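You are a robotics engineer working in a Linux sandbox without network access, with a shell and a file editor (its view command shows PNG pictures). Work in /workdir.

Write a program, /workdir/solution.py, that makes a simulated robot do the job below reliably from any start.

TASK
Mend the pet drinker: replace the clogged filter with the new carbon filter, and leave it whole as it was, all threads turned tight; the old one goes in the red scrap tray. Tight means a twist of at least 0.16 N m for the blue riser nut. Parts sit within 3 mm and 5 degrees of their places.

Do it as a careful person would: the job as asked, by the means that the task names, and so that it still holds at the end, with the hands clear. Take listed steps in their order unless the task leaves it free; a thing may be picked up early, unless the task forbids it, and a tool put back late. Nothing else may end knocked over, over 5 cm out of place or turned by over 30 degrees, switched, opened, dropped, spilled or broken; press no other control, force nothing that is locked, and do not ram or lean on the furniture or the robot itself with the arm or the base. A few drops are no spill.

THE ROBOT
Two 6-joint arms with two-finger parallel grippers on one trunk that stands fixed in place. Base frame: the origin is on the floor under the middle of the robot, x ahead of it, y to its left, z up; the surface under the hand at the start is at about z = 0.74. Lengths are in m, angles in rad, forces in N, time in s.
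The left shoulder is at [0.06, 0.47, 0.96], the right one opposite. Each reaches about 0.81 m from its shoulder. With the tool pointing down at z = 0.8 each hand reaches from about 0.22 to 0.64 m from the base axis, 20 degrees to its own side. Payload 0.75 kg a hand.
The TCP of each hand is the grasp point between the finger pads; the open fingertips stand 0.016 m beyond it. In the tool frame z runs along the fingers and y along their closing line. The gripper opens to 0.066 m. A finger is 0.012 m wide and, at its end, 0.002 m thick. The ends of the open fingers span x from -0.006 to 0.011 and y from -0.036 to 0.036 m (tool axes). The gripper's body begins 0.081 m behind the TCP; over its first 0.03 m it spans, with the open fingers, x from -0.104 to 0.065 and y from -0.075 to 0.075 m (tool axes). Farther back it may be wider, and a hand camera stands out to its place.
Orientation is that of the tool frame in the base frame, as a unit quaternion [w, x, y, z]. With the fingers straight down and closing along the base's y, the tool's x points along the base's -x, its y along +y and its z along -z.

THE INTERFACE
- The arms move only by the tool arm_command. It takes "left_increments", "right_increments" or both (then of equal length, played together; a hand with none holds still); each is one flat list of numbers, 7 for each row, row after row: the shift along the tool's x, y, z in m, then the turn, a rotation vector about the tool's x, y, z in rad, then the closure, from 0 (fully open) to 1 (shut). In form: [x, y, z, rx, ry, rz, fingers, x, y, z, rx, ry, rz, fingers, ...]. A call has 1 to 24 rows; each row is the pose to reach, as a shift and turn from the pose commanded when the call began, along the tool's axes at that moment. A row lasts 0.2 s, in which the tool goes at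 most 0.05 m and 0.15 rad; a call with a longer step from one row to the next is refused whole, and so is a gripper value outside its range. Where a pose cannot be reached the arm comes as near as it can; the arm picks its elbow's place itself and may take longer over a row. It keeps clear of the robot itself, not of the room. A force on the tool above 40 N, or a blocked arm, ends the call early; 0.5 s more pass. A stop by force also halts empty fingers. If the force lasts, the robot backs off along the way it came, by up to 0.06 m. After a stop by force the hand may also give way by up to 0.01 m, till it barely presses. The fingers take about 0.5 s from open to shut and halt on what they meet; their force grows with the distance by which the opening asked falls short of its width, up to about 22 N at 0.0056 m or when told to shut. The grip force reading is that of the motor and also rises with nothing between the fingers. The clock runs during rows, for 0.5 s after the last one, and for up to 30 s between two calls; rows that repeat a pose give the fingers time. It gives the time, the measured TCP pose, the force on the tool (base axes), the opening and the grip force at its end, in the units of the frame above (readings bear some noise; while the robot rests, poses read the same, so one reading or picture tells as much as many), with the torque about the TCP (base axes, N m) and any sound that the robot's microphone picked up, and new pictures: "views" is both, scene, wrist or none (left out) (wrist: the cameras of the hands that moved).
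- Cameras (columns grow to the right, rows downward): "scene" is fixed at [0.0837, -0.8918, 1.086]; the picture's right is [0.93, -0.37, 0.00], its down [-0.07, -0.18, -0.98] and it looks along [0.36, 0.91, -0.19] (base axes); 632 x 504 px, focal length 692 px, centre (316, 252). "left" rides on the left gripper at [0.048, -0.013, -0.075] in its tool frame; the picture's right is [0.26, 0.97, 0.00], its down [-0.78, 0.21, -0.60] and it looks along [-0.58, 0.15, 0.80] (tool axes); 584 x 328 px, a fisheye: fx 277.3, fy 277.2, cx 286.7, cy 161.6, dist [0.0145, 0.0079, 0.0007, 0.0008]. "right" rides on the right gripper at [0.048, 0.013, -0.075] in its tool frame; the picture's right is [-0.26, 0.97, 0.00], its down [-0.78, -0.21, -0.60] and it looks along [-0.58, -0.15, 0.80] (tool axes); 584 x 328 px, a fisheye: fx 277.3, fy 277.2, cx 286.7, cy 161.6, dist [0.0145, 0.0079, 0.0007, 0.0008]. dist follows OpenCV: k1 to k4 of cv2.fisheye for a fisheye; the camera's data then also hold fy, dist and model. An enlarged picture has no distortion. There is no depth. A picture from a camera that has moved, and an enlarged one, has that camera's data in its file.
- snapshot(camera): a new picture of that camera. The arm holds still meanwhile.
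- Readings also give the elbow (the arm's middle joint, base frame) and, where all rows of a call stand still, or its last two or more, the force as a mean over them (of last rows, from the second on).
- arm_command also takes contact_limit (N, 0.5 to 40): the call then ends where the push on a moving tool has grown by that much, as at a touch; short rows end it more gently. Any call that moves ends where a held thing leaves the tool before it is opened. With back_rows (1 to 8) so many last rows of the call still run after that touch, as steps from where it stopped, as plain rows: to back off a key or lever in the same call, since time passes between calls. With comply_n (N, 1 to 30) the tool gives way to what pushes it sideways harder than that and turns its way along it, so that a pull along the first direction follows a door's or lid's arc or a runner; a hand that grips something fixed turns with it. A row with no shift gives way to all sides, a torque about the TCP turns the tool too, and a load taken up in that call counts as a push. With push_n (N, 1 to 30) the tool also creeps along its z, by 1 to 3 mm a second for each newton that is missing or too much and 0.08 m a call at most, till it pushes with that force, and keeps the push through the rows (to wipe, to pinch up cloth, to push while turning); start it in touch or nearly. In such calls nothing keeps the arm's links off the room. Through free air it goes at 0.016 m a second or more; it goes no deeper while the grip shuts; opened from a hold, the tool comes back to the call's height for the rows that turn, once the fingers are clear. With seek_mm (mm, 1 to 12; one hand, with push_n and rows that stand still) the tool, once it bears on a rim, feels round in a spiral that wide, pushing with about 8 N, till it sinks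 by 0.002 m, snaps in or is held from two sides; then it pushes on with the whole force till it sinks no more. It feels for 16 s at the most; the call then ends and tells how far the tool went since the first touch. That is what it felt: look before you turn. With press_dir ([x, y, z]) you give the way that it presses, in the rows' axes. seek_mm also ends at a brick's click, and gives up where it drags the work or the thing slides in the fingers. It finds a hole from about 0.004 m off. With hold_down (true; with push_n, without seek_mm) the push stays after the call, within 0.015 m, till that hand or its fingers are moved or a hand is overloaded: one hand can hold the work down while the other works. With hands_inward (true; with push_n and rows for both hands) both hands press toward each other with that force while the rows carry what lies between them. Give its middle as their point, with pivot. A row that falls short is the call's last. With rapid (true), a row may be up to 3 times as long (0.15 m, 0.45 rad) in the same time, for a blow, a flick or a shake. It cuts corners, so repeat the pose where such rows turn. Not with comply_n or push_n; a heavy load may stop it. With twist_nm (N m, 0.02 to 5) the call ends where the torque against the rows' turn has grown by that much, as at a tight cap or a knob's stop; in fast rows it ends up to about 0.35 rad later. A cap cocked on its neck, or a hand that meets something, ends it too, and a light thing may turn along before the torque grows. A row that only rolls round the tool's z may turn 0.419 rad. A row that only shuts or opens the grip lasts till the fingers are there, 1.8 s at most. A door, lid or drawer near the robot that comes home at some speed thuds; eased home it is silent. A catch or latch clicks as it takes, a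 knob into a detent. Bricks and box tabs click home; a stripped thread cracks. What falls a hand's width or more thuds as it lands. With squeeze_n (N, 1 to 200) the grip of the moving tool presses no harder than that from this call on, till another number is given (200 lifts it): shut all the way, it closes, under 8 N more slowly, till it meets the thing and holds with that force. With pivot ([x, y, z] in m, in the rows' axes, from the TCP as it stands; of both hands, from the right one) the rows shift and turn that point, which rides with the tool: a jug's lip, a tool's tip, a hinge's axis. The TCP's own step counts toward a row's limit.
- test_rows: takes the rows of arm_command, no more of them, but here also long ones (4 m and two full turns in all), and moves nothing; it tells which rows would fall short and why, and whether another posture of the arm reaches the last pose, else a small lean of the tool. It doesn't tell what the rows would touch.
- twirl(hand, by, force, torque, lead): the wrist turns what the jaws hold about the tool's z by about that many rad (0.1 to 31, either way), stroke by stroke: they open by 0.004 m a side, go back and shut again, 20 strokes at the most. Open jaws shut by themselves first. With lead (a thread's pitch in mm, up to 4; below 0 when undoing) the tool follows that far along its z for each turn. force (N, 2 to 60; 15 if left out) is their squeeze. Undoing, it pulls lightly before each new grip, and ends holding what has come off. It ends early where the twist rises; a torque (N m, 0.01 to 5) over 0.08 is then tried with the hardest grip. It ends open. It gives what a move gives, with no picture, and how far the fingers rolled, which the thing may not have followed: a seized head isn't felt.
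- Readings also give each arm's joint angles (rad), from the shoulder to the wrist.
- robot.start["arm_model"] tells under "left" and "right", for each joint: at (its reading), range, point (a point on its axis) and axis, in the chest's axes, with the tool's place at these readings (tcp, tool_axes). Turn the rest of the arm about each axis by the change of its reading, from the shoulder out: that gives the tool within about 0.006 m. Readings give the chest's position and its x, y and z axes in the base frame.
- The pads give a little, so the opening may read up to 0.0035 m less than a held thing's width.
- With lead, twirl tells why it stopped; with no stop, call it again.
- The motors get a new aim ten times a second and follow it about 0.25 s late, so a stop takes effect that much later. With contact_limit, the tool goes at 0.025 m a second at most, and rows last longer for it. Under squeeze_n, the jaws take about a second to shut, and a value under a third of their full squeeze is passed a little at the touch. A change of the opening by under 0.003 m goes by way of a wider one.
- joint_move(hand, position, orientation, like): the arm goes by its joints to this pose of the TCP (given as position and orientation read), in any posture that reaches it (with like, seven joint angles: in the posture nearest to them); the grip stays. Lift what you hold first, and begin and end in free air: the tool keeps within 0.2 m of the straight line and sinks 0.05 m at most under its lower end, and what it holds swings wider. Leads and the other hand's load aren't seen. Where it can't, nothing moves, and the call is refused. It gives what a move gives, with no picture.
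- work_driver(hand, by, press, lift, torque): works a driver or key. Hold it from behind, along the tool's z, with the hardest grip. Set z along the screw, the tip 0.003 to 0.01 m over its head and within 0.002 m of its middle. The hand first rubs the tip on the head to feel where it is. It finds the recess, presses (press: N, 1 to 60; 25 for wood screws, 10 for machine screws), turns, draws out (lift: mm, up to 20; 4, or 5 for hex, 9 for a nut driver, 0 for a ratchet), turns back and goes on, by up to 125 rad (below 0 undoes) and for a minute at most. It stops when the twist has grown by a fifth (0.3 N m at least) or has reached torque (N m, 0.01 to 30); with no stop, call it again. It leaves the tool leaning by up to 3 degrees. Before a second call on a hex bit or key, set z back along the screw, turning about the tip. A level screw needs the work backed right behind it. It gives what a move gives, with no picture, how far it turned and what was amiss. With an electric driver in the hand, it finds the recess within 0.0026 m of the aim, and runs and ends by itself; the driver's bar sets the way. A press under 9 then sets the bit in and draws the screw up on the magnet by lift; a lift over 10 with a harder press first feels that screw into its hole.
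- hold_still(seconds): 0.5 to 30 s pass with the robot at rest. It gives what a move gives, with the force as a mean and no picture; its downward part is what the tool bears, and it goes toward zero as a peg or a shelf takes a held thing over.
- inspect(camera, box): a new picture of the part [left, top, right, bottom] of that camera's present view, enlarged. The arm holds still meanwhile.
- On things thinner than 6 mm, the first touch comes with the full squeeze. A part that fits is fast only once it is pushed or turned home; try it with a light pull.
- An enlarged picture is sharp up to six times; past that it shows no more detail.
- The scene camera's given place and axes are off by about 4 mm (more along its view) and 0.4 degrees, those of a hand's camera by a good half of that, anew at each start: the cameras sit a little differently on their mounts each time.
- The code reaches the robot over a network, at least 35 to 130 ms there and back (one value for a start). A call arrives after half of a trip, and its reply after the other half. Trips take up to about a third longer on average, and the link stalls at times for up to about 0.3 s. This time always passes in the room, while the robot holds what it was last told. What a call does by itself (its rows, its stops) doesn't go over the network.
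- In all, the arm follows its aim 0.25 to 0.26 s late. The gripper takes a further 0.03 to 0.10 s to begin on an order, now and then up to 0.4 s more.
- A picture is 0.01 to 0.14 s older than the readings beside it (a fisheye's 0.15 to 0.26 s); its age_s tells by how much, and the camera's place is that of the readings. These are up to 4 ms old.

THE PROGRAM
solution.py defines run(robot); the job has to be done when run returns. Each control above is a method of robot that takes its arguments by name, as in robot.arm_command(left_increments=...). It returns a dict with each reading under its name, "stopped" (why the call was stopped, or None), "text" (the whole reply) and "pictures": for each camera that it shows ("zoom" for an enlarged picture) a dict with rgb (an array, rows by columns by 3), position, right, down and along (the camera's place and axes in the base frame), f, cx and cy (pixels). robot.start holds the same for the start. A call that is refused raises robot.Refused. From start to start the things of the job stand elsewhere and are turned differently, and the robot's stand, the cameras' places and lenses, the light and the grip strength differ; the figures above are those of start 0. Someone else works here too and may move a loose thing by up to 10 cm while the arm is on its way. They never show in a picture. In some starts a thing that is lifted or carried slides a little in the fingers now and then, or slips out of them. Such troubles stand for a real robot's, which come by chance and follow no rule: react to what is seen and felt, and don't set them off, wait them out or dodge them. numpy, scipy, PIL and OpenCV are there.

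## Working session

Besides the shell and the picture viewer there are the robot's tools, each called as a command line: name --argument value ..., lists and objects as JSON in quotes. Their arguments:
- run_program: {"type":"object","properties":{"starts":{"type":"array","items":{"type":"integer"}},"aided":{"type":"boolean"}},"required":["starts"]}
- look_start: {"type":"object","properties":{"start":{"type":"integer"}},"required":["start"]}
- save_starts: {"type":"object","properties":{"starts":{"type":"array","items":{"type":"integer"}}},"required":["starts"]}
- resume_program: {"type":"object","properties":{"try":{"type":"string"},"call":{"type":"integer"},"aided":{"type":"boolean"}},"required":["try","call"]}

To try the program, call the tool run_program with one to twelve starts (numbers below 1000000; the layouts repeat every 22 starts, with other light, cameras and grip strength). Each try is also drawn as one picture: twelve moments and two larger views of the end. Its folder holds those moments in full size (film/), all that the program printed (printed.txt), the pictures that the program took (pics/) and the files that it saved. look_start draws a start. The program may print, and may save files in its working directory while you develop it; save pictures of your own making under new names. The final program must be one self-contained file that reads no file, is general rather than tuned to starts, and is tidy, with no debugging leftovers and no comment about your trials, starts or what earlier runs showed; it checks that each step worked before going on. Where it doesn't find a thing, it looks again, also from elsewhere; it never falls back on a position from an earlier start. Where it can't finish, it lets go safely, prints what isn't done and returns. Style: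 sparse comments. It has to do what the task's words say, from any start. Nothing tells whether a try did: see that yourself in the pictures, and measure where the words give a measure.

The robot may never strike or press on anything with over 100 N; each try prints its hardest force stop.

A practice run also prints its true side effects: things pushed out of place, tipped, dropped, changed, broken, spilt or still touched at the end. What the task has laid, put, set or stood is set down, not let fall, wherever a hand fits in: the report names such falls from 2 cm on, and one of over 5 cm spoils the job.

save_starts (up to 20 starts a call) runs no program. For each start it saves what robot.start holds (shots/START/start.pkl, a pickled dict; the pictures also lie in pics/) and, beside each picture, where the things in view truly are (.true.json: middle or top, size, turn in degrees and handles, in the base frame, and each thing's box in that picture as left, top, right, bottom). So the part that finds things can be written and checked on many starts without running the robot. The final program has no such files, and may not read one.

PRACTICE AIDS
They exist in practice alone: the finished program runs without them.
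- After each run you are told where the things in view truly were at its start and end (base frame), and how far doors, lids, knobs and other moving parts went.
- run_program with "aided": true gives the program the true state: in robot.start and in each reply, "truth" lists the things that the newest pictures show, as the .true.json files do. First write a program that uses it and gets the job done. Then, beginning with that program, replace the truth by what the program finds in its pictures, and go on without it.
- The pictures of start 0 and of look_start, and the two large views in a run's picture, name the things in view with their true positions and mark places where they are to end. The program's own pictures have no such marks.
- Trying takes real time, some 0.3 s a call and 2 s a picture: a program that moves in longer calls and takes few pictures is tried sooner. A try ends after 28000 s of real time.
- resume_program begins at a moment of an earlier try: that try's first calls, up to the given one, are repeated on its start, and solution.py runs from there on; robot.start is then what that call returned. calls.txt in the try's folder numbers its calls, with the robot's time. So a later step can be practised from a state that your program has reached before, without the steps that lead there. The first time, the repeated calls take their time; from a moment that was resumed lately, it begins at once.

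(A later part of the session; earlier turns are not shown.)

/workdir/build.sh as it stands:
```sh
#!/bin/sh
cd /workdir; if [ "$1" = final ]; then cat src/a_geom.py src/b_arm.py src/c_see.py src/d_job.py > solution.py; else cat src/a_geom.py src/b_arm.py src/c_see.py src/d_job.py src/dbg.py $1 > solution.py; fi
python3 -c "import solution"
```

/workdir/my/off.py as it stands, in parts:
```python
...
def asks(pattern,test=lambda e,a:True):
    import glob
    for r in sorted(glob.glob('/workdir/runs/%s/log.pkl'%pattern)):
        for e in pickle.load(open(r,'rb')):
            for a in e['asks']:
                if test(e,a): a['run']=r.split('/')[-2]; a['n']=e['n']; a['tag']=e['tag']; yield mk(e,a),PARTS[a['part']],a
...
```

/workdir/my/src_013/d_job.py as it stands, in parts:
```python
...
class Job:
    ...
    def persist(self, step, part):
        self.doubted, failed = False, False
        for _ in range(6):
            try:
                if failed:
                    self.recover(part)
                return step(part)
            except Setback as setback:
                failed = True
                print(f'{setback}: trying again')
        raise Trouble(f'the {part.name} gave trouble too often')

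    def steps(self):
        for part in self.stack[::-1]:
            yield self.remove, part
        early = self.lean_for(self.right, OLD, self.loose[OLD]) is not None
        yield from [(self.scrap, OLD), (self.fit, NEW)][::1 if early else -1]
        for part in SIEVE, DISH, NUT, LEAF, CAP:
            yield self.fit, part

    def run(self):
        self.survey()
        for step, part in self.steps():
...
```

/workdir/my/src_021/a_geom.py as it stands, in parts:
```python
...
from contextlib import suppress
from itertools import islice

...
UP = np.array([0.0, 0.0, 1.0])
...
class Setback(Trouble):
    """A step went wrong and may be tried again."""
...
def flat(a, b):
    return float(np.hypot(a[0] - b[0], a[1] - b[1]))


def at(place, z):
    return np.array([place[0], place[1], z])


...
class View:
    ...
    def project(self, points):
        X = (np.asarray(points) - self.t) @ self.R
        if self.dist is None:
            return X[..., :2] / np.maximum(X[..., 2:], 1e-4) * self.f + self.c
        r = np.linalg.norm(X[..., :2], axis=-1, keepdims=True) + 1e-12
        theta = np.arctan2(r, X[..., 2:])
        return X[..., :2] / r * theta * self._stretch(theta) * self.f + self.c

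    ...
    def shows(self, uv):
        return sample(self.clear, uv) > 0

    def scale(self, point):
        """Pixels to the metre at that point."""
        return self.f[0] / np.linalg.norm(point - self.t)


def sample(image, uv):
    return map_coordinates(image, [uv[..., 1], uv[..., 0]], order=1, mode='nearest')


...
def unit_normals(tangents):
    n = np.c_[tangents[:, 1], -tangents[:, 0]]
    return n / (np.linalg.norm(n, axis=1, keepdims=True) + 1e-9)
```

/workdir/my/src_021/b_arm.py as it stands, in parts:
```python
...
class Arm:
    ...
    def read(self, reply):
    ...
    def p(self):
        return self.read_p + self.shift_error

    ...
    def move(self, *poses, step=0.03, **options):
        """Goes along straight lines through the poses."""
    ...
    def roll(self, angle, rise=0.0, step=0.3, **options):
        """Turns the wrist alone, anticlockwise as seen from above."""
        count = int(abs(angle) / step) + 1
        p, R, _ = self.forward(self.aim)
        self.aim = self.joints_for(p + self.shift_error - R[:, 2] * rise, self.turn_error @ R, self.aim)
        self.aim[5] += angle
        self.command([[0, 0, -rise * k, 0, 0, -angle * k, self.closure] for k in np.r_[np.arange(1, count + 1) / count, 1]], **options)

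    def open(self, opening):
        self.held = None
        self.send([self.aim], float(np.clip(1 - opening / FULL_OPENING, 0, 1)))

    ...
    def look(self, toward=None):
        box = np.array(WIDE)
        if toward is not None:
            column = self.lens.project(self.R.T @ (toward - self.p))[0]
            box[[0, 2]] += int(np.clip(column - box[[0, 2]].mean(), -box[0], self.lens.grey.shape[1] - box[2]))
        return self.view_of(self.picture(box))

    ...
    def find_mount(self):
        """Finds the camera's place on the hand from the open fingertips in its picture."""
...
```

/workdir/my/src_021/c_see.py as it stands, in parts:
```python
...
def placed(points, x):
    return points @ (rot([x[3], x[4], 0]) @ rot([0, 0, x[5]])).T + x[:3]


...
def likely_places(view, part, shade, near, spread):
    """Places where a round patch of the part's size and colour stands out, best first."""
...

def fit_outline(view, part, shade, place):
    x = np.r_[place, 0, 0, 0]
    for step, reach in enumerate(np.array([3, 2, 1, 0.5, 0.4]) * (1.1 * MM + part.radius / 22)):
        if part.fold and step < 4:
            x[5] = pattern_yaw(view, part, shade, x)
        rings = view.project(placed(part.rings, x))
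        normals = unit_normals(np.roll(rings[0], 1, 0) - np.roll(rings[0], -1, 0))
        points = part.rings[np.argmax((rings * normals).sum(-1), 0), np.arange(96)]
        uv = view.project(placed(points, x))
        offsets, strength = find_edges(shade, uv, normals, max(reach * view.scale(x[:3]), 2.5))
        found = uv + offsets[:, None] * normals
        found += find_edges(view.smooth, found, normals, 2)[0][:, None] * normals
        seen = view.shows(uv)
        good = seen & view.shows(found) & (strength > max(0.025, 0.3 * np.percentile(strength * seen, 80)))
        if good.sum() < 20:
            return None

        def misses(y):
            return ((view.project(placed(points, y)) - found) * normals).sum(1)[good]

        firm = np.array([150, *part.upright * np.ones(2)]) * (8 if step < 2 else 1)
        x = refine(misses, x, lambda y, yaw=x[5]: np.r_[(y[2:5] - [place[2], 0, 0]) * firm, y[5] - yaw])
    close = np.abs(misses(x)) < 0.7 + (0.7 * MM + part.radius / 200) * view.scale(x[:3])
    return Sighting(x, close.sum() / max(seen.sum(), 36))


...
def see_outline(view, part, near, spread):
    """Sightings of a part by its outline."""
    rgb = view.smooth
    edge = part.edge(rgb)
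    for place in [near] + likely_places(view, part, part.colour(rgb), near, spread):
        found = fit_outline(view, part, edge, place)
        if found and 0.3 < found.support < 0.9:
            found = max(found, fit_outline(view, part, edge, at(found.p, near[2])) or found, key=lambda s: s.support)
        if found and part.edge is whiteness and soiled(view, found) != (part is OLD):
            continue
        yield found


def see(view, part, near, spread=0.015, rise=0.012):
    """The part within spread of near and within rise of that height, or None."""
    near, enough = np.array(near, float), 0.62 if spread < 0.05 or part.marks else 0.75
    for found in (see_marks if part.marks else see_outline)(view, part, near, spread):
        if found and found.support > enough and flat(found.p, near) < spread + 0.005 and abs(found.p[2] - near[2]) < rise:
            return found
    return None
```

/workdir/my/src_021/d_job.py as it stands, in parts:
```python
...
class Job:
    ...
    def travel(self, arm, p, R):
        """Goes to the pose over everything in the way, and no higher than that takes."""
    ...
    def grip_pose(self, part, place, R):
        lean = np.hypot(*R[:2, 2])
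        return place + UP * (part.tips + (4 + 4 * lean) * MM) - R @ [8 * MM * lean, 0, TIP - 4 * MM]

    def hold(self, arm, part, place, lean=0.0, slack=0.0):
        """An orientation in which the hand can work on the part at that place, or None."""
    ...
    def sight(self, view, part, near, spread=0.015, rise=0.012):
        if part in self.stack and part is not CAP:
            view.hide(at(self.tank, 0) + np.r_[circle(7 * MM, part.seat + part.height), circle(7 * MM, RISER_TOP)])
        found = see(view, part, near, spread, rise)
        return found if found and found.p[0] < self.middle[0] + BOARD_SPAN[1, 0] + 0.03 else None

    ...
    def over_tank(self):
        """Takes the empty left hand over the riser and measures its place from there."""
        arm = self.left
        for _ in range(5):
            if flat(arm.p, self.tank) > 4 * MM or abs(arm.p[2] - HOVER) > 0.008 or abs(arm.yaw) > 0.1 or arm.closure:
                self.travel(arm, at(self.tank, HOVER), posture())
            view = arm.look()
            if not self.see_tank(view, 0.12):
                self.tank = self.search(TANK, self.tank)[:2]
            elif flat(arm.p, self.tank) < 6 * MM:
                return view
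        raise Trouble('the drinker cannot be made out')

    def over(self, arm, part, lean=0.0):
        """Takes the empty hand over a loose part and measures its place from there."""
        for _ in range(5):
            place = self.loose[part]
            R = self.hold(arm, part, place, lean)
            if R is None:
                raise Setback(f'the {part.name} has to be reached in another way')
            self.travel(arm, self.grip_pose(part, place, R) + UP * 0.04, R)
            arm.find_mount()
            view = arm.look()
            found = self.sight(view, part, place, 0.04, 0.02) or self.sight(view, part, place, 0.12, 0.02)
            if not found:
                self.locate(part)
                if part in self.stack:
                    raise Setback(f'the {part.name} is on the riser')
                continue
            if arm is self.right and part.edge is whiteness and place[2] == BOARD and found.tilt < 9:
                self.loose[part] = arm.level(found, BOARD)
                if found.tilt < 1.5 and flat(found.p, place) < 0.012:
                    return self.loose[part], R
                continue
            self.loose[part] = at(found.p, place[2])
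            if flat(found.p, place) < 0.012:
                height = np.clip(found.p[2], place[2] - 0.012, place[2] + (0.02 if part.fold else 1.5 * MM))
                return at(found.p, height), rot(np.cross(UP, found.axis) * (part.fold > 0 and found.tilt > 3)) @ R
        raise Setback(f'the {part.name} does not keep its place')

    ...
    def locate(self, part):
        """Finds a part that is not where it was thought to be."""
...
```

```bash
cd /workdir && python3 - <<'E'
s=open('src/c_see.py').read()
s=s.replace('''def fit_outline(view, part, shade, place):
''','''def outline(view, part, x):
    """The part's points that make its outline in the picture, and the outline's normals."""
    rings = view.project(placed(part.rings, x))
    normals = unit_normals(np.roll(rings[0], 1, 0) - np.roll(rings[0], -1, 0))
    return part.rings[np.argmax((rings * normals).sum(-1), 0), np.arange(96)], normals


def best_match(view, part, shade, place):
    """The place nearby at which most of the outline falls on edges."""
    points, normals = outline(view, part, np.r_[place, 0, 0, 0])
    cell = part.radius / 24
    places = place + np.mgrid[-10:11, -10:11, 0:1].reshape(3, -1).T * cell
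    uv, across = view.project(points + places[:, None]), normals * max(cell * view.scale(place), 1.5)
    fall = np.clip(sample(shade, uv - across) - sample(shade, uv + across), -0.06, 0.06)
    return places[np.argmax((fall * view.shows(uv)).sum(1))]


def fit_outline(view, part, shade, place):
''')
s=s.replace('''        rings = view.project(placed(part.rings, x))
        normals = unit_normals(np.roll(rings[0], 1, 0) - np.roll(rings[0], -1, 0))
        points = part.rings[np.argmax((rings * normals).sum(-1), 0), np.arange(96)]
        uv = view.project(placed(points, x))
''','''        points, normals = outline(view, part, x)
        uv = view.project(placed(points, x))
''')
s=s.replace('''    for place in [near] + likely_places(view, part, part.colour(rgb), near, spread):
        found = fit_outline''','''    places = [near] + likely_places(view, part, part.colour(rgb), near, spread)
    for place in chain(places, (best_match(view, part, edge, place) for place in places[:4])):
        found = fit_outline''')
open('src/c_see.py','w').write(s)
s=open('src/a_geom.py').read()
s=s.replace('import islice','import chain, islice')
open('src/a_geom.py','w').write(s)
E
export OMP_NUM_THREADS=1 OPENBLAS_NUM_THREADS=1; time python3 my/stress.py '021_*'; cat my/again.py
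```

```text
('cap', 0.04) {'ok': 12} 0.18s
('clogged filter', 0.04) {'ok': 28, 'miss': 1} 0.33s
('clogged filter', 0.2) {'ok': 19} 0.34s
('dish', 0.04) {'ok': 13} 0.08s
('dish', 0.12) {'ok': 125} 0.09s
('dish', 0.2) {'ok': 2} 0.10s
('dish', 0.45) {'ok': 12} 0.11s
('leaf', 0.04) {'ok': 12} 0.28s
('new filter', 0.04) {'ok': 40} 0.31s
('new filter', 0.2) {'ok': 12} 0.31s
('nut', 0.04) {'ok': 12} 0.19s
('sieve', 0.04) {'ok': 12} 0.28s
('tank', 0.04) {'ok': 1} 0.36s
('tank', 0.12) {'ok': 14, 'miss': 1} 0.27s
('tray', 0.04) {'ok': 41, 'off': 1} 0.26s
('tray', 0.2) {'ok': 12} 0.32s
('tray', 0.04, 'off', '021_start113', 176, np.float64(1.0), 21.4)
('tank', 0.12, 'miss', '021_start135', 212, np.float64(0.9871794871794872), None)
('clogged filter', 0.04, 'miss', '021_start147', 357, np.float64(0.6219512195121951), None)
exec(open('/workdir/my/off.py').read())
import time
pat,cond=sys.argv[1],sys.argv[2]
for v,part,a in asks(pat,lambda e,a:eval(cond,dict(e=e,a=a,part=a['part'],n=e['n'],miss=a['found'] is None,np=np))):
    t=time.process_time(); f=see(v,part,a['near'],a['spread'],a['rise']); o=a['found']
    print(a['run'][4:],a['n'],a['part'],o and '%.2f t%.1f'%(o['support'],o['tilt']),'->',f and '%.2f t%.1f'%(f.support,f.tilt),f and o and np.round((f.p-o['p'])*1e3,1),'%.1fs'%(time.process_time()-t))
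real	0m44.455s
user	1m22.094s
sys	0m0.918s
```

```bash
cd /workdir && python3 - <<'E'
s=open('src/c_see.py').read()
old=s[s.index('    near, enough = np.array(near, float)'):]
new='''    near, enough, best = np.array(near, float), 0.62 if spread < 0.05 or part.marks else 0.75, None
    for found in (see_marks if part.marks else see_outline)(view, part, near, spread):
        if found and found.support > enough and flat(found.p, near) < spread + 0.005 and abs(found.p[2] - near[2]) < rise:
            best, enough = found, found.support + 0.05
            if enough > 0.9:
                break
    return best
'''
s=s.replace(old,new)
open('src/c_see.py','w').write(s)
E
cat > my/regress.py <<'E'
import sys,glob,collections,time
from multiprocessing import Pool
exec(open('/workdir/my/off.py').read())
def one(run):
    out=[]
    for v,part,a in asks(run,lambda e,a: not a['found'] or a['found']['support']<.85):
        t=time.process_time(); f=see(v,part,a['near'],a['spread'],a['rise']); o=a['found']; T=a['truth']
        kind='none' if not f and not o else 'LOST' if not f else 'NEW' if not o else 'same' if np.linalg.norm(f.p-o['p'])<.001 else 'MOVED'
        out.append((kind,part.name,run,a['n'],a['tag'],a['spread'],o and (np.round(o['p']*1e3,1).tolist(),round(float(o['support']),2),round(o['tilt'],1)),f and (np.round(f.p*1e3,1).tolist(),round(float(f.support),2),round(f.tilt,1)),T and (T['centre'],T.get('tilt')),time.process_time()-t))
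    return out
runs=[r.split('/')[-2] for p in sys.argv[1:] for r in sorted(glob.glob('runs/'+p+'/log.pkl'))]
with Pool() as P: res=sum(P.map(one,runs,1),[])
print(collections.Counter(r[:2] for r in res), np.mean([r[-1] for r in res]))
for r in res:
    if r[0].isupper(): print(*r[:-1])
E
export OMP_NUM_THREADS=1 OPENBLAS_NUM_THREADS=1; time python3 my/stress.py '021_*' | grep -v "{'ok': [0-9]*}"; time python3 my/regress.py '021_*' '020_*' '018_*' | cut -c1-260
```

```text
('clogged filter', 0.04) {'ok': 28, 'miss': 1} 0.33s
('tank', 0.12) {'ok': 14, 'miss': 1} 0.27s
('tank', 0.12, 'miss', '021_start135', 212, np.float64(0.9871794871794872), None)
('clogged filter', 0.04, 'miss', '021_start147', 357, np.float64(0.6219512195121951), None)
Counter({('same', 'nut'): 305, ('none', 'dish'): 106, ('same', 'dish'): 102, ('MOVED', 'nut'): 54, ('none', 'cap'): 46, ('NEW', 'clogged filter'): 38, ('none', 'sieve'): 33, ('none', 'nut'): 23, ('same', 'new filter'): 22, ('none', 'clogged filter'): 19, ('non
MOVED tray 021_start110 12 survey  0.2 ([467.7, -256.6, 737.0], 0.83, 0.1) ([467.9, -254.1, 737.1], 0.83, 0.1) ([0.475, -0.258, 0.764], 0)
MOVED nut 021_start110 93 remove nut 0.006 ([427.8, 52.3, 868.9], 0.73, 0.1) ([426.9, 52.5, 868.3], 0.82, 0.1) ([0.429, 0.052, 0.874], 0)
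MOVED nut 021_start110 102 remove nut 0.006 ([427.8, 52.0, 871.3], 0.75, 0.2) ([426.9, 52.3, 870.1], 0.78, 0.1) ([0.429, 0.052, 0.876], 0)
MOVED nut 021_start110 320 fit nut 0.006 ([427.5, 51.5, 872.2], 0.71, 0.0) ([426.7, 52.5, 871.0], 0.73, 0.1) ([0.428, 0.051, 0.877], 0)
MOVED nut 021_start110 327 fit nut 0.006 ([426.4, 52.5, 869.8], 0.74, 0.0) ([425.6, 53.3, 869.1], 0.76, 0.0) ([0.427, 0.052, 0.875], 0)
MOVED nut 021_start110 349 fit nut 0.006 ([425.0, 53.6, 864.0], 0.74, 0.1) ([424.6, 54.2, 863.2], 0.82, 0.0) ([0.426, 0.053, 0.869], 0)
MOVED nut 021_start119 313 fit nut 0.006 ([525.0, 197.3, 869.6], 0.72, 0.1) ([524.2, 197.8, 868.6], 0.8, 0.1) ([0.526, 0.199, 0.875], 0)
MOVED nut 021_start126 83 remove nut 0.006 ([429.7, 203.3, 866.9], 0.79, 0.1) ([428.7, 203.3, 866.1], 0.86, 0.1) ([0.429, 0.203, 0.873], 0)
MOVED nut 021_start126 89 remove nut 0.006 ([429.5, 203.2, 869.0], 0.72, 0.0) ([428.3, 203.2, 868.2], 0.83, 0.0) ([0.429, 0.203, 0.874], 0)
MOVED nut 021_start126 95 remove nut 0.006 ([427.7, 204.6, 870.8], 0.79, 0.1) ([426.9, 204.8, 869.8], 0.83, 0.0) ([0.428, 0.204, 0.876], 0)
MOVED nut 021_start126 335 fit nut 0.006 ([427.3, 204.4, 863.3], 0.64, 0.2) ([426.1, 205.4, 861.5], 0.68, 0.1) ([0.427, 0.204, 0.868], 0)
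MOVED nut 021_start127 105 remove nut 0.006 ([481.7, 109.1, 872.6], 0.72, 0.0) ([480.4, 109.1, 871.3], 0.81, 0.1) ([0.479, 0.102, 0.878], 0)
NEW clogged filter 021_start127 180 scrap clogged filter 0.04 None ([338.0, 18.9, 748.7], 1.0, 0.1) ([0.339, 0.017, 0.76], 0)
NEW clogged filter 021_start127 180 scrap clogged filter 0.12 None ([338.0, 18.9, 748.7], 1.0, 0.1) ([0.339, 0.017, 0.76], 0)
NEW new filter 021_start127 255 fit new filter 0.01 None ([485.0, 110.5, 910.9], 0.66, 0.9) ([0.481, 0.104, 0.923], 1)
NEW nut 021_start127 357 fit nut 0.006 None ([478.2, 110.4, 866.4], 0.69, 0.0) ([0.477, 0.103, 0.873], 0)
NEW nut 021_start127 376 fit nut 0.006 None ([477.1, 109.1, 862.8], 0.7, 0.1) ([0.475, 0.102, 0.869], 0)
MOVED nut 021_start135 91 remove nut 0.006 ([474.2, 206.3, 869.8], 0.66, 0.0) ([473.7, 207.2, 870.1], 0.82, 0.1) ([0.475, 0.207, 0.876], 0)
MOVED nut 021_start135 96 remove nut 0.006 ([473.6, 208.3, 872.9], 0.79, 0.0) ([472.4, 208.3, 871.8], 0.82, 0.1) ([0.473, 0.208, 0.878], 0)
MOVED nut 021_start135 281 fit nut 0.006 ([473.7, 208.4, 873.6], 0.72, 0.0) ([472.4, 209.1, 872.1], 0.76, 0.1) ([0.473, 0.208, 0.878], 0)
MOVED nut 021_start141 78 remove nut 0.006 ([529.7, 200.2, 866.2], 0.81, 0.1) ([528.6, 200.1, 864.4], 0.84, 0.0) ([0.53, 0.202, 0.871], 0)
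MOVED nut 021_start141 102 remove nut 0.006 ([530.7, 200.3, 874.3], 0.72, 0.0) ([528.2, 200.2, 871.6], 0.84, 0.1) ([0.53, 0.202, 0.878], 0)
MOVED clogged filter 021_start141 170 scrap clogged filter 0.04 ([390.2, 117.7, 749.0], 0.71, 0.0) ([390.9, 119.7, 749.0], 0.96, 0.4) ([0.39, 0.121, 0.76], 0)
MOVED clogged filter 021_start141 174 scrap clogged filter 0.04 ([390.2, 117.7, 749.0], 0.76, 0.0) ([391.1, 119.7, 749.2], 0.99, 0.4) ([0.39, 0.121, 0.76], 0)
MOVED nut 021_start141 326 fit nut 0.006 ([529.2, 200.4, 867.8], 0.78, 0.1) ([528.0, 200.9, 866.5], 0.85, 0.1) ([0.529, 0.202, 0.873], 0)
MOVED tray 021_start147 10 survey  0.2 ([473.9, -271.7, 751.4], 0.83, 0.3) ([475.4, -273.4, 747.3], 0.92, 0.1) ([0.475, -0.258, 0.764], 0)
MOVED nut 021_start147 101 remove nut 0.006 ([427.4, 43.7, 872.9], 0.71, 0.1) ([426.6, 44.1, 871.8], 0.76, 0.1) ([0.429, 0.053, 0.878], 0)
NEW clogged filter 021_start147 171 scrap clogged filter 0.04 None ([296.2, 92.3, 751.3], 0.96, 1.2) ([0.287, 0.099, 0.76], 0)
NEW clogged filter 021_start147 171 scrap clogged filter 0.12 None ([296.2, 92.3, 751.3], 0.96, 1.2) ([0.287, 0.099, 0.76], 0)
NEW clogged filter 021_start147 181 scrap clogged filter 0.04 None ([295.7, 91.8, 751.0], 0.95, 1.2) ([0.287, 0.099, 0.76], 0)
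NEW clogged filter 021_start147 181 scrap clogged filter 0.12 None ([295.7, 91.8, 751.0], 0.95, 1.2) ([0.287, 0.099, 0.76], 0)
NEW clogged filter 021_start147 191 scrap clogged filter 0.04 None ([295.8, 92.0, 750.7], 0.98, 1.4) ([0.287, 0.099, 0.76], 0)
NEW clogged filter 021_start147 191 scrap clogged filter 0.12 None ([295.8, 92.0, 750.7], 0.98, 1.4) ([0.287, 0.099, 0.76], 0)
NEW clogged filter 021_start147 201 scrap clogged filter 0.04 None ([295.6, 91.9, 751.2], 0.96, 1.0) ([0.287, 0.099, 0.76], 0)
NEW clogged filter 021_start147 201 scrap clogged filter 0.12 None ([295.6, 91.9, 751.2], 0.96, 1.0) ([0.287, 0.099, 0.76], 0)
NEW clogged filter 021_start147 211 scrap clogged filter 0.04 None ([295.8, 91.8, 750.9], 0.95, 1.1) ([0.287, 0.099, 0.76], 0)
NEW clogged filter 021_start147 211 scrap clogged filter 0.12 None ([295.8, 91.8, 750.9], 0.95, 1.1) ([0.287, 0.099, 0.76], 0)
NEW clogged filter 021_start147 223 scrap clogged filter 0.04 None ([295.8, 92.1, 750.6], 0.95, 1.2) ([0.287, 0.099, 0.76], 0)
NEW clogged filter 021_start147 223 scrap clogged filter 0.12 None ([295.8, 92.1, 750.6], 0.95, 1.2) ([0.287, 0.099, 0.76], 0)
NEW clogged filter 021_start147 233 scrap clogged filter 0.04 None ([295.8, 91.8, 750.9], 0.96, 1.3) ([0.287, 0.099, 0.76], 0)
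NEW clogged filter 021_start147 233 scrap clogged filter 0.12 None ([295.8, 91.8, 750.9], 0.96, 1.3) ([0.287, 0.099, 0.76], 0)
NEW clogged filter 021_start147 243 scrap clogged filter 0.04 None ([295.7, 91.7, 750.8], 0.95, 1.0) ([0.287, 0.099, 0.76], 0)
NEW clogged filter 021_start147 243 scrap clogged filter 0.12 None ([295.7, 91.7, 750.8], 0.95, 1.0) ([0.287, 0.099, 0.76], 0)
NEW clogged filter 021_start147 253 scrap clogged filter 0.04 None ([295.7, 91.8, 751.0], 0.96, 1.1) ([0.287, 0.099, 0.76], 0)
NEW clogged filter 021_start147 253 scrap clogged filter 0.12 None ([295.7, 91.8, 751.0], 0.96, 1.1) ([0.287, 0.099, 0.76], 0)
NEW clogged filter 021_start147 263 scrap clogged filter 0.04 None ([295.8, 91.9, 751.2], 0.96, 1.1) ([0.287, 0.099, 0.76], 0)
NEW clogged filter 021_start147 263 scrap clogged filter 0.12 None ([295.8, 91.9, 751.2], 0.96, 1.1) ([0.287, 0.099, 0.76], 0)
NEW clogged filter 021_start147 275 scrap clogged filter 0.04 None ([295.6, 91.7, 750.8], 0.95, 1.1) ([0.287, 0.099, 0.76], 0)
NEW clogged filter 021_start147 275 scrap clogged filter 0.12 None ([295.6, 91.7, 750.8], 0.95, 1.1) ([0.287, 0.099, 0.76], 0)
NEW clogged filter 021_start147 285 scrap clogged filter 0.04 None ([295.8, 91.3, 751.0], 0.99, 1.1) ([0.287, 0.099, 0.76], 0)
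NEW clogged filter 021_start147 285 scrap clogged filter 0.12 None ([295.8, 91.3, 751.0], 0.99, 1.1) ([0.287, 0.099, 0.76], 0)
NEW clogged filter 021_start147 295 scrap clogged filter 0.04 None ([295.6, 91.8, 751.0], 0.95, 1.2) ([0.287, 0.099, 0.76], 0)
NEW clogged filter 021_start147 295 scrap clogged filter 0.12 None ([295.6, 91.8, 751.0], 0.95, 1.2) ([0.287, 0.099, 0.76], 0)
NEW clogged filter 021_start147 305 scrap clogged filter 0.04 None ([295.8, 91.9, 750.8], 0.95, 1.2) ([0.287, 0.099, 0.76], 0)
NEW clogged filter 021_start147 305 scrap clogged filter 0.12 None ([295.8, 91.9, 750.8], 0.95, 1.2) ([0.287, 0.099, 0.76], 0)
NEW clogged filter 021_start147 315 scrap clogged filter 0.04 None ([295.7, 91.8, 751.1], 0.95, 1.2) ([0.287, 0.099, 0.76], 0)
NEW clogged filter 021_start147 315 scrap clogged filter 0.12 None ([295.7, 91.8, 751.1], 0.95, 1.2) ([0.287, 0.099, 0.76], 0)
NEW clogged filter 021_start147 327 scrap clogged filter 0.04 None ([295.7, 91.9, 750.9], 0.95, 1.3) ([0.287, 0.099, 0.76], 0)
NEW clogged filter 021_start147 327 scrap clogged filter 0.12 None ([295.7, 91.9, 750.9], 0.95, 1.3) ([0.287, 0.099, 0.76], 0)
NEW clogged filter 021_start147 337 scrap clogged filter 0.04 None ([295.9, 92.2, 750.0], 0.94, 1.6) ([0.287, 0.099, 0.76], 0)
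NEW clogged filter 021_start147 337 scrap clogged filter 0.12 None ([295.9, 92.2, 750.0], 0.94, 1.6) ([0.287, 0.099, 0.76], 0)
NEW clogged filter 021_start147 347 scrap clogged filter 0.04 None ([295.6, 91.9, 750.4], 0.95, 1.3) ([0.287, 0.099, 0.76], 0)
NEW clogged filter 021_start147 347 scrap clogged filter 0.12 None ([295.6, 91.9, 750.4], 0.95, 1.3) ([0.287, 0.099, 0.76], 0)
MOVED clogged filter 021_start147 357 scrap clogged filter 0.04 ([305.6, 91.1, 742.8], 0.62, 9.1) ([295.9, 92.0, 751.1], 0.97, 1.1) ([0.287, 0.099, 0.76], 0)
MOVED nut 021_start147 486 fit nut 0.01 ([429.5, 45.4, 904.6], 0.7, 0.0) ([430.6, 45.7, 903.2], 0.74, 0.0) ([0.433, 0.055, 0.909], 2)
MOVED nut 021_start147 545 fit nut 0.006 ([427.7, 43.0, 863.2], 0.69, 0.1) ([426.9, 44.4, 861.5], 0.77, 0.1) ([0.43, 0.053, 0.868], 0)
NEW new filter 021_start151 189 fit new filter 0.01 None ([532.6, 156.4, 911.9], 0.63, 1.2) ([0.53, 0.155, 0.923], 1)
NEW nut 021_start151 369 fit nut 0.006 None ([524.7, 154.7, 863.8], 0.68, 0.1) ([0.524, 0.151, 0.869], 0)
MOVED nut 021_start152 90 remove nut 0.006 ([430.7, 55.5, 869.5], 0.66, 0.1) ([429.2, 55.8, 868.5], 0.81, 0.1) ([0.428, 0.055, 0.874], 0)
NEW new filter 020_start0 17 survey  0.04 None ([275.1, -167.6, 749.2], 0.85, 6.7) ([0.281, -0.16, 0.76], 0)
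NEW new filter 020_start0 17 survey  0.12 None ([275.1, -167.6, 749.2], 0.85, 6.7) ([0.281, -0.16, 0.76], 0)
NEW cap 020_start16 37 free_hand  0.085 None ([413.1, 251.2, 844.4], 0.98, 0.0) ([0.414, 0.253, 0.854], 0)
NEW cap 020_start17 36 free_hand  0.085 None ([465.1, 154.5, 843.2], 1.0, 0.0) ([0.461, 0.152, 0.854], 0)
MOVED nut 020_start2 68 remove nut 0.006 ([429.4, 103.2, 866.3], 0.76, 0.0) ([428.1, 103.5, 865.1], 0.84, 0.0) ([0.429, 0.103, 0.871], 0)
MOVED nut 020_start2 90 remove nut 0.006 ([428.9, 102.8, 873.3], 0.82, 0.1) ([427.9, 103.1, 872.0], 0.84, 0.1) ([0.429, 0.103, 0.878], 0)
NEW nut 020_start2 103 free_hand  0.085 None ([430.7, 100.6, 867.6], 0.78, 0.1) ([0.429, 0.103, 0.878], 0)
MOVED nut 020_start3 172 remove nut 0.006 ([479.9, 202.3, 869.4], 0.76, 0.1) ([479.0, 202.3, 868.4], 0.84, 0.0) ([0.48, 0.202, 0.874], 0)
MOVED nut 020_start3 183 remove nut 0.006 ([480.8, 202.1, 873.6], 0.72, 0.0) ([479.4, 202.1, 872.2], 0.8, 0.1) ([0.48, 0.202, 0.878], 0)
MOVED nut 020_start3 218 free_hand  0.015 ([520.3, 547.8, 749.0], 0.83, 0.0) ([520.6, 547.2, 750.3], 0.96, 0.0) ([0.52, 0.548, 0.755], 0)
MOVED nut 020_start8 88 remove nut 0.006 ([476.7, 152.9, 865.6], 0.71, 0.0) ([475.5, 152.9, 864.7], 0.86, 0.0) ([0.477, 0.151, 0.871], 0)
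MOVED nut 020_start9 61 remove nut 0.006 ([529.2, 200.6, 862.7], 0.81, 0.1) ([528.1, 200.5, 861.4], 0.88, 0.1) ([0.53, 0.202, 0.867], 0)
MOVED nut 020_start9 105 remove nut 0.006 ([527.0, 202.8, 873.7], 0.78, 0.0) ([525.9, 202.7, 872.8], 0.85, 0.0) ([0.527, 0.204, 0.878], 0)
MOVED nut 020_start9 120 free_hand  0.04 ([535.6, 243.9, 843.2], 0.83, 0.1) ([535.0, 243.0, 845.7], 0.85, 0.0) ([0.534, 0.243, 0.853], 0)
MOVED nut 018_start1 56 remove nut 0.006 ([431.6, 147.6, 861.7], 0.74, 0.1) ([430.6, 147.9, 860.7], 0.8, 0.1) ([0.43, 0.152, 0.867], 0)
MOVED nut 018_start1 63 remove nut 0.006 ([431.4, 147.5, 863.5], 0.81, 0.1) ([430.5, 147.9, 862.5], 0.9, 0.1) ([0.43, 0.152, 0.869], 0)
MOVED nut 018_start1 69 remove nut 0.006 ([431.6, 147.2, 866.0], 0.78, 0.0) ([430.5, 147.6, 864.8], 0.85, 0.0) ([0.43, 0.152, 0.871], 0)
MOVED nut 018_start1 81 remove nut 0.006 ([431.6, 147.2, 869.3], 0.74, 0.0) ([430.7, 147.4, 868.6], 0.81, 0.0) ([0.43, 0.152, 0.874], 0)
MOVED nut 018_start1 86 remove nut 0.006 ([432.7, 147.2, 871.8], 0.69, 0.0) ([431.4, 147.5, 870.7], 0.81, 0.1) ([0.43, 0.152, 0.876], 0)
MOVED nut 018_start11 70 remove nut 0.006 ([428.5, 102.3, 864.9], 0.84, 0.1) ([427.8, 102.5, 864.2], 0.86, 0.1) ([0.43, 0.102, 0.871], 0)
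MOVED nut 018_start11 75 remove nut 0.006 ([429.1, 101.8, 868.3], 0.78, 0.1) ([428.2, 102.1, 867.3], 0.85, 0.1) ([0.43, 0.102, 0.873], 0)
MOVED nut 018_start11 298 fit nut 0.006 ([429.3, 102.4, 868.5], 0.67, 0.1) ([428.6, 103.2, 867.6], 0.8, 0.1) ([0.43, 0.103, 0.873], 0)
MOVED nut 018_start11 324 fit nut 0.006 ([428.8, 102.6, 862.6], 0.7, 0.1) ([428.0, 103.5, 861.7], 0.75, 0.0) ([0.43, 0.103, 0.868], 0)
MOVED nut 018_start12 83 remove nut 0.006 ([427.0, 55.2, 867.9], 0.82, 0.1) ([425.3, 55.9, 866.1], 0.86, 0.1) ([0.425, 0.056, 0.872], 0)
MOVED nut 018_start12 362 fit nut 0.006 ([424.4, 57.4, 864.9], 0.73, 0.1) ([423.7, 58.7, 863.2], 0.77, 0.1) ([0.422, 0.059, 0.869], 0)
MOVED nut 018_start13 328 fit nut 0.006 ([529.9, 152.9, 872.8], 0.73, 0.0) ([529.2, 153.4, 871.9], 0.81, 0.1) ([0.529, 0.152, 0.878], 0)
MOVED nut 018_start14 284 fit nut 0.006 ([478.2, 200.5, 871.1], 0.75, 0.1) ([477.5, 201.1, 869.9], 0.81, 0.0) ([0.48, 0.202, 0.877], 0)
MOVED nut 018_start18 92 remove nut 0.006 ([430.7, 148.8, 872.6], 0.7, 0.0) ([429.7, 148.9, 871.9], 0.77, 0.1) ([0.429, 0.152, 0.878], 0)
NEW nut 018_start18 294 fit nut 0.006 None ([430.3, 149.0, 870.9], 0.65, 0.1) ([0.429, 0.152, 0.877], 0)
MOVED nut 018_start21 93 remove nut 0.006 ([483.3, 107.8, 867.4], 0.77, 0.1) ([481.7, 108.3, 865.7], 0.88, 0.1) ([0.478, 0.103, 0.873], 0)
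MOVED nut 018_start21 343 fit nut 0.006 ([481.8, 108.0, 868.6], 0.64, 0.1) ([480.9, 108.7, 867.4], 0.78, 0.1) ([0.477, 0.104, 0.873], 0)
NEW nut 018_start21 351 fit nut 0.006 None ([481.4, 108.3, 865.9], 0.68, 0.1) ([0.477, 0.104, 0.871], 0)
MOVED nut 018_start4 87 remove nut 0.006 ([428.4, 51.3, 871.3], 0.79, 0.1) ([427.4, 51.6, 869.9], 0.77, 0.1) ([0.43, 0.052, 0.876], 0)
MOVED nut 018_start4 92 remove nut 0.006 ([428.2, 51.0, 872.8], 0.71, 0.0) ([427.5, 51.2, 872.1], 0.72, 0.0) ([0.429, 0.052, 0.878], 0)
MOVED nut 018_start4 317 fit nut 0.006 ([426.3, 52.6, 866.8], 0.7, 0.1) ([425.8, 53.2, 865.9], 0.74, 0.1) ([0.427, 0.054, 0.871], 0)
MOVED nut 018_start5 305 fit nut 0.01 ([474.0, 162.1, 904.6], 0.73, 0.0) ([475.9, 162.8, 902.1], 0.85, 0.0) ([0.473, 0.161, 0.909], 1)
MOVED nut 018_start7 84 remove nut 0.006 ([429.0, 46.6, 867.6], 0.72, 0.0) ([427.3, 47.2, 866.1], 0.82, 0.1) ([0.429, 0.054, 0.872], 0)
LOST tray 018_start7 186 scrap clogged filter 0.04 ([482.6, -257.7, 749.1], 0.76, 0.1) None ([0.475, -0.258, 0.764], 0)
MOVED nut 018_start7 319 fit nut 0.006 ([426.8, 47.5, 869.6], 0.76, 0.1) ([426.3, 48.2, 868.9], 0.78, 0.0) ([0.427, 0.055, 0.875], 0)
MOVED nut 018_start7 327 fit nut 0.006 ([427.9, 45.7, 870.0], 0.7, 0.1) ([426.7, 47.5, 867.2], 0.73, 0.0) ([0.427, 0.055, 0.873], 0)
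MOVED nut 018_start7 334 fit nut 0.006 ([427.9, 45.7, 868.1], 0.68, 0.0) ([426.8, 47.2, 865.9], 0.81, 0.1) ([0.427, 0.055, 0.871], 0)
real	0m42.886s
user	1m22.178s
sys	0m0.854s

real	4m20.332s
user	8m18.674s
sys	0m2.758s
```

```bash
cd /workdir && python3 - <<'E'
s=open('src/d_job.py').read()
old=s[s.index("        for _ in range(5):\n            place = self.loose[part]\n"):s.index("            if arm is self.right and part.edge is whiteness")]
new='''        for _ in range(6):
            place = self.loose[part]
            R = self.hold(arm, part, place, lean)
            if R is None:
                raise Setback(f'the {part.name} has to be reached in another way')
            self.travel(arm, self.grip_pose(part, place, R) + UP * 0.04, R)
            arm.find_mount()
            view = arm.look()
            found = self.sight(view, part, place, 0.04, 0.02) or self.sight(view, part, place, 0.12, 0.02)
            if not found:
                arm.move((arm.p + UP * 0.05, R))
                found = self.sight(arm.look(), part, place, 0.14, 0.02)
                if found:
                    self.loose[part] = at(found.p, place[2])
                else:
                    self.locate(part)
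                if part in self.stack:
                    raise Setback(f'the {part.name} is on the riser')
                continue
'''
s=s.replace(old,new)
open('src/d_job.py','w').write(s)
E
grep -H 'slipped' runs/01[3-9]*/printed.txt runs/021*/printed.txt | cut -c1-150; ls -d runs/01[3-9]* runs/021* | wc -l; cat my/drop.py my/x4.py
```

```text
runs/013_start9/printed.txt:the leaf slipped out of the fingers: trying again
runs/015_start18/printed.txt:the dish slipped out of the fingers: trying again
runs/017_start20/printed.txt:    raise Slip(f'the {part.name} slipped out of the fingers')
runs/017_start20/printed.txt:<run_path>.Slip: the leaf slipped out of the fingers
runs/018_start5/printed.txt:the cap slipped out of the fingers: trying again
runs/018_start5/printed.txt:the sieve slipped out of the fingers: trying again
runs/018_start5/printed.txt:the sieve slipped out of the fingers: trying again
runs/021_start119/printed.txt:the dish slipped out of the fingers: trying again
runs/021_start129/printed.txt:the dish slipped out of the fingers: trying again
66

DROP = dict(on=None, n=0, rng=None)
_send = Arm.send
def send(self, aims, closure=None, **options):
    job = DROP.get('job')
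    if DROP['on'] and self.held and len(aims) > 8 and not options and DROP.get('travel'):
        feet = np.array([self.forward(q)[0] + self.shift_error + self.R @ self.foot for q in aims])
        d = np.linalg.norm(feet[:, :2] - job.tank, axis=1)
        lo, hi = DROP['on']
        ok = [k for k in range(2, min(len(aims), 21)) if lo <= d[k] <= hi and feet[k, 2] > BOARD + 0.05]
        if ok:
            k = DROP['rng'].choice(ok); DROP['on'] = None; part = self.held; self.held = None
            aims = (list(aims) + [aims[-1]] * 3)[:k + 2]
            p0, R0, _ = self.forward(self.aim); self.aim = aims[-1].copy()
            self.command([[*(R0.T @ (p - p0)), *rotvec(R0.T @ R), 1 if i < k - 1 else 1 - (part.hub + .008) / FULL_OPENING] for i, (p, R, _) in enumerate(map(self.forward, aims))])
            self.open(0)
            DROP['last'] = part, d[k], feet[k, 2]
            raise Slip(f'the {part.name} slipped out of the fingers')
    return _send(self, aims, closure, **options)
Arm.send = send
_travel = Job.travel
def travel(self, *a):
    DROP['travel'] = True
    try: return _travel(self, *a)
    finally: DROP['travel'] = False
Job.travel = travel
_free = Job.free_hand
def free_hand(self):
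    _free(self)
    if DROP.get('last'):
        part, d, z = DROP.pop('last'); TRUTH.pop(NAMES[part.name], None)
        pics = {}
        for cam in ('scene', self.busy.side): pics[cam] = self.robot.snapshot(camera=cam)['pictures'][cam]['rgb']
        T = TRUTH.get(NAMES[part.name]); DROP['n'] += 1; DROP['truth'] = T
        for cam, rgb in pics.items(): cv2.imwrite('drop%d_%s_%s.jpg' % (DROP['n'], part.name.split()[0], cam), rgb[..., ::-1])
        say('DROPPED', DROP['n'], part.name, 'at d %.0f z %.0f ->' % (d * 1e3, z * 1e3), T and ('d %.0f z %.0f tilt %s' % (1e3 * flat(T['centre'], TRUTH['pet drinker tank']['centre']), T['centre'][2] * 1e3, T.get('tilt')), T['centre']))
Job.free_hand = free_hand
exec_marker = None
def run(robot):
    robot = Spy(robot)
    job = DROP['job'] = Job(robot); arm = job.left; rng = DROP['rng'] = np.random.default_rng(int(robot.start['left_position'][0] * 1e4))
    def carry(part):
        if part in job.stack: return job.remove(part)
        if flat(job.loose[part], job.tank) < TANK.radius + part.radius: return job.pass_on(part, arm)
        if DROP['on']:
            job.take(arm, part)
            job.travel(arm, at(job.tank, RISER_TOP - part.mouth + .012) - DOWN @ arm.foot, DOWN)
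            job.park(arm)
    _locate = Job.locate
    def locate(self, part):
        T = DROP.get('truth')
        if T and (T.get('tilt', 0) > 25 or T['centre'][2] < .73): raise Trouble('tilted')
        _locate(self, part)
    Job.locate = locate
    try:
        job.survey()
        for part, n in (CAP, 4), (LEAF, 4), (NUT, 3), (DISH, 2), (SIEVE, 2), (OLD, 2):
            for k in range(n):
                DROP['on'] = (0.0, 0.12) if rng.random() < .6 else (.12, .4)
                try:
                    job.persist(carry, part); say('RECOVERED', part.name)
                except Trouble as e:
                    say('LOST', part.name, e); job.loose.pop(part, None); job.stack = [p for p in job.stack if p is not part]
                    if arm.held: job.leave_load()
                    break
            else: continue
            if part.radius > .04 and flat((DROP.get('truth') or dict(centre=job.tank))['centre'], job.tank) < .11: break
    except Exception: say(traceback.format_exc()); print(traceback.format_exc()[-300:])
    pickle.dump(LOG, open('log.pkl', 'wb'))
    print(' | '.join(l[9:] for l in OUT if l[9:].startswith('LOST')))
```

```bash
cd /workdir && grep -h 'DROPPED\|LOST\|RECOVERED' runs/019*/trace.txt runs/020*/trace.txt | cut -c10-140 | grep -v RECOVERED | awk '{print}' | head -150
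```

```text
DROPPED 1 cap at d 83 z 902 -> ('d 66 z 854 tilt 180', [0.407, 0.114, 0.854])
LOST cap tilted
DROPPED 2 leaf at d 95 z 892 -> ('d 43 z 861 tilt 18', [0.425, 0.095, 0.861])
DROPPED 3 leaf at d 2 z 904 -> ('d 45 z 854 tilt 176', [0.433, 0.097, 0.854])
LOST leaf tilted
DROPPED 4 nut at d 83 z 889 -> ('d 51 z 852 tilt 180', [0.383, 0.086, 0.852])
LOST nut tilted
DROPPED 5 dish at d 213 z 811 -> ('d 210 z 757 tilt 0', [0.471, 0.263, 0.757])
DROPPED 6 dish at d 2 z 903 -> ('d 172 z 757 tilt 0', [0.445, 0.229, 0.757])
DROPPED 7 sieve at d 78 z 911 -> ('d 26 z 872 tilt 57', [0.406, 0.074, 0.872])
LOST sieve tilted
DROPPED 1 cap at d 110 z 876 -> ('d 39 z 854 tilt 180', [0.518, 0.189, 0.854])
LOST cap tilted
DROPPED 2 leaf at d 216 z 840 -> ('d 178 z 756 tilt 0', [0.512, 0.329, 0.756])
DROPPED 3 leaf at d 87 z 886 -> ('d 127 z 756 tilt 0', [0.522, 0.279, 0.756])
LOST leaf the leaf gave trouble too often
DROPPED 4 nut at d 29 z 910 -> ('d 0 z 878 tilt 0', [0.523, 0.155, 0.878])
LOST nut the nut cannot be reached or passed on
DROPPED 5 dish at d 136 z 911 -> ('d 0 z 852 tilt 0', [0.523, 0.155, 0.852])
LOST dish the dish is nowhere to be seen
DROPPED 1 cap at d 110 z 874 -> ('d 53 z 854 tilt 0', [0.414, 0.253, 0.854])
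DROPPED 2 cap at d 79 z 897 -> ('d 118 z 757 tilt 0', [0.393, 0.314, 0.757])
LOST cap the cap gave trouble too often
DROPPED 3 leaf at d 95 z 892 -> ('d 44 z 866 tilt 29', [0.425, 0.246, 0.866])
LOST leaf tilted
DROPPED 4 nut at d 83 z 886 -> ('d 41 z 866 tilt 0', [0.435, 0.243, 0.866])
DROPPED 5 nut at d 51 z 904 -> ('d 106 z 755 tilt 0', [0.447, 0.307, 0.755])
LOST nut the nut gave trouble too often
DROPPED 6 dish at d 57 z 909 -> ('d 1 z 852 tilt 0', [0.43, 0.201, 0.852])
DROPPED 7 dish at d 147 z 888 -> ('d 192 z 764 tilt 5', [0.466, 0.391, 0.764])
DROPPED 8 sieve at d 29 z 909 -> ('d 1 z 832 tilt 0', [0.43, 0.201, 0.832])
LOST sieve the sieve is nowhere to be seen
DROPPED 1 cap at d 110 z 875 -> ('d 53 z 854 tilt 0', [0.461, 0.152, 0.854])
DROPPED 2 cap at d 212 z 819 -> ('d 272 z 757 tilt 0', [0.395, 0.36, 0.757])
DROPPED 3 cap at d 157 z 854 -> ('d 202 z 757 tilt 0', [0.418, 0.294, 0.757])
DROPPED 4 cap at d 171 z 826 -> ('d 202 z 757 tilt 0', [0.42, 0.295, 0.757])
DROPPED 5 leaf at d 83 z 910 -> ('d 22 z 875 tilt 62', [0.472, 0.122, 0.875])
LOST leaf tilted
LOST nut tilted
LOST dish the dish gave trouble too often
DROPPED 1 cap at d 30 z 910 -> ('d 0 z 897 tilt 0', [0.43, 0.102, 0.897])
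LOST cap the cap cannot be reached or passed on
DROPPED 2 leaf at d 162 z 874 -> ('d 188 z 756 tilt 180', [0.532, 0.26, 0.756])
LOST leaf tilted
DROPPED 3 nut at d 29 z 910 -> ('d 0 z 878 tilt 0', [0.429, 0.103, 0.878])
LOST nut the nut cannot be reached or passed on
DROPPED 4 dish at d 84 z 910 -> ('d 174 z 757 tilt 0', [0.462, 0.275, 0.757])
DROPPED 5 dish at d 2 z 904 -> ('d 52 z 882 tilt 25', [0.428, 0.156, 0.882])
DROPPED 6 sieve at d 58 z 909 -> ('d 69 z 841 tilt 148', [0.403, 0.168, 0.841])
LOST sieve tilted
DROPPED 1 cap at d 56 z 910 -> ('d 0 z 897 tilt 0', [0.48, 0.202, 0.897])
LOST cap the cap is nowhere to be seen
DROPPED 2 leaf at d 216 z 836 -> ('d 188 z 756 tilt 0', [0.454, 0.388, 0.756])
DROPPED 3 leaf at d 78 z 904 -> ('d 109 z 756 tilt 0', [0.454, 0.308, 0.756])
DROPPED 4 leaf at d 24 z 904 -> ('d 168 z 756 tilt 180', [0.443, 0.366, 0.756])
LOST leaf tilted
DROPPED 5 nut at d 110 z 876 -> ('d 55 z 853 tilt 0', [0.484, 0.257, 0.853])
DROPPED 6 nut at d 25 z 903 -> ('d 54 z 853 tilt 0', [0.483, 0.256, 0.853])
DROPPED 7 nut at d 239 z 813 -> ('d 303 z 755 tilt 0', [0.512, 0.503, 0.755])
DROPPED 8 dish at d 57 z 910 -> ('d 1 z 852 tilt 0', [0.48, 0.203, 0.852])
LOST dish the dish is nowhere to be seen
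DROPPED 1 cap at d 83 z 901 -> ('d 64 z 856 tilt 146', [0.417, 0.163, 0.856])
LOST cap tilted
DROPPED 2 leaf at d 176 z 851 -> ('d 128 z 756 tilt 0', [0.462, 0.279, 0.756])
LOST leaf the leaf gave trouble too often
DROPPED 3 nut at d 30 z 910 -> ('d 0 z 878 tilt 0', [0.475, 0.151, 0.878])
DROPPED 4 nut at d 3 z 903 -> ('d 49 z 852 tilt 180', [0.487, 0.228, 0.852])
LOST nut tilted
DROPPED 5 dish at d 192 z 848 -> ('d 187 z 757 tilt 0', [0.53, 0.359, 0.757])
DROPPED 6 dish at d 103 z 904 -> ('d 187 z 757 tilt 0', [0.525, 0.36, 0.757])
DROPPED 7 sieve at d 82 z 910 -> ('d 26 z 873 tilt 55', [0.46, 0.2, 0.873])
LOST sieve tilted
DROPPED 1 cap at d 28 z 910 -> ('d 0 z 897 tilt 0', [0.53, 0.202, 0.897])
LOST cap the cap cannot be reached or passed on
DROPPED 2 leaf at d 83 z 910 -> ('d 55 z 853 tilt 180', [0.484, 0.232, 0.853])
LOST leaf tilted
DROPPED 3 nut at d 109 z 875 -> ('d 40 z 853 tilt 0', [0.534, 0.243, 0.853])
DROPPED 4 nut at d 131 z 879 -> ('d 173 z 755 tilt 0', [0.548, 0.376, 0.755])
DROPPED 5 nut at d 149 z 819 -> ('d 173 z 755 tilt 0', [0.547, 0.376, 0.755])
DROPPED 6 dish at d 107 z 910 -> ('d 193 z 768 tilt 9', [0.521, 0.397, 0.768])
DROPPED 7 dish at d 4 z 903 -> ('d 59 z 869 tilt 34', [0.523, 0.263, 0.869])
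LOST dish tilted
```

```bash
cd /workdir && for r in 013_start9 015_start18 017_start20 018_start5 021_start119 021_start129; do echo == $r; grep -B3 -A1 'left the tool' runs/$r/trace.txt | cut -c1-210; done
```

```text
== 013_start9
445  715     see leaf [468.6 384.6 768.1] (array([-0.8,  0.9,  1.8]), array([1.8, 2.3]), 'yaw -4.0 sup 1.00') ([0.468, 0.387, 0.776], -89.0, 0) 0.1s
445  715   slip_on leaf
446  715     see leaf [467.8 385.5 769.8] (array([ 0. ,  0. , -0.1]), array([1.6, 2.3]), 'yaw -4.1 sup 0.98') ([0.468, 0.387, 0.776], -89.0, 0) 0.2s
447  719    !! stopped in row 13 (left hand): the held thing left the tool; the commanded pose is now the measured one heard: thud
447  719       . l 15 [514.6 234.2 924. ] j7 0.47 op 0.0 F [5.6, -1.7, -0.3] Tz 0.06
== 015_start18
== 017_start20
158  318       . l 5 [425.4  60.  925.5] j7 0.87 op 22.1 F [1.6, 0.4, -1.9] Tz 0.03
159  318     see leaf [426.5  60.2 901. ] (array([ 0.4, -0. , -1.1]), array([-1.5,  0.4]), 'yaw -14.9 sup 0.96') ([0.424, 0.06, 0.907], -102.0, 3) 0.2s
159  318     see dish [432.2  51.1 843. ] (array([-0.1,  0.1, -0.2]), array([0.2, 0. ]), 'yaw 13.7 sup 1.00') ([0.43, 0.051, 0.851], -89.0, 0) 0.1s
160  320    !! stopped in row 2 (left hand): the held thing left the tool; the commanded pose is now the measured one 
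160  320       . l 2 [427.4  49.4 927.8] j7 0.86 op 0.0 F [4.2, -4.4, 1.2] Tz 0.01
== 018_start5
== 021_start119
== 021_start129
```

```bash
cd /workdir && ./build.sh && export OMP_NUM_THREADS=1 && timeout 500 python3 my/mock.py 15 3 2>&1 | tail -5; cp -r src my/src_022
```

```text
   calls 356 pics 75 t 677 cpu 14 []
== 3 tank [0.48  0.202] new [-0.169 -0.157]
The drinker is mended.
   cap[-108, 332] 54 leaf[-41, 344] 78 nut[40, 345] 189 dish[42, 212] 214 siev[-127, 197] 239 clog[-42, -162] 264 clog[45, -310] 304 new [0, 0] 347 siev[0, 0] 381 dish[0, 0] 415 nut[0, 0] 576 leaf[0, 0] 610 cap[0, 0] 644 clog[45, -310] 652
   calls 341 pics 71 t 657 cpu 14 []
```

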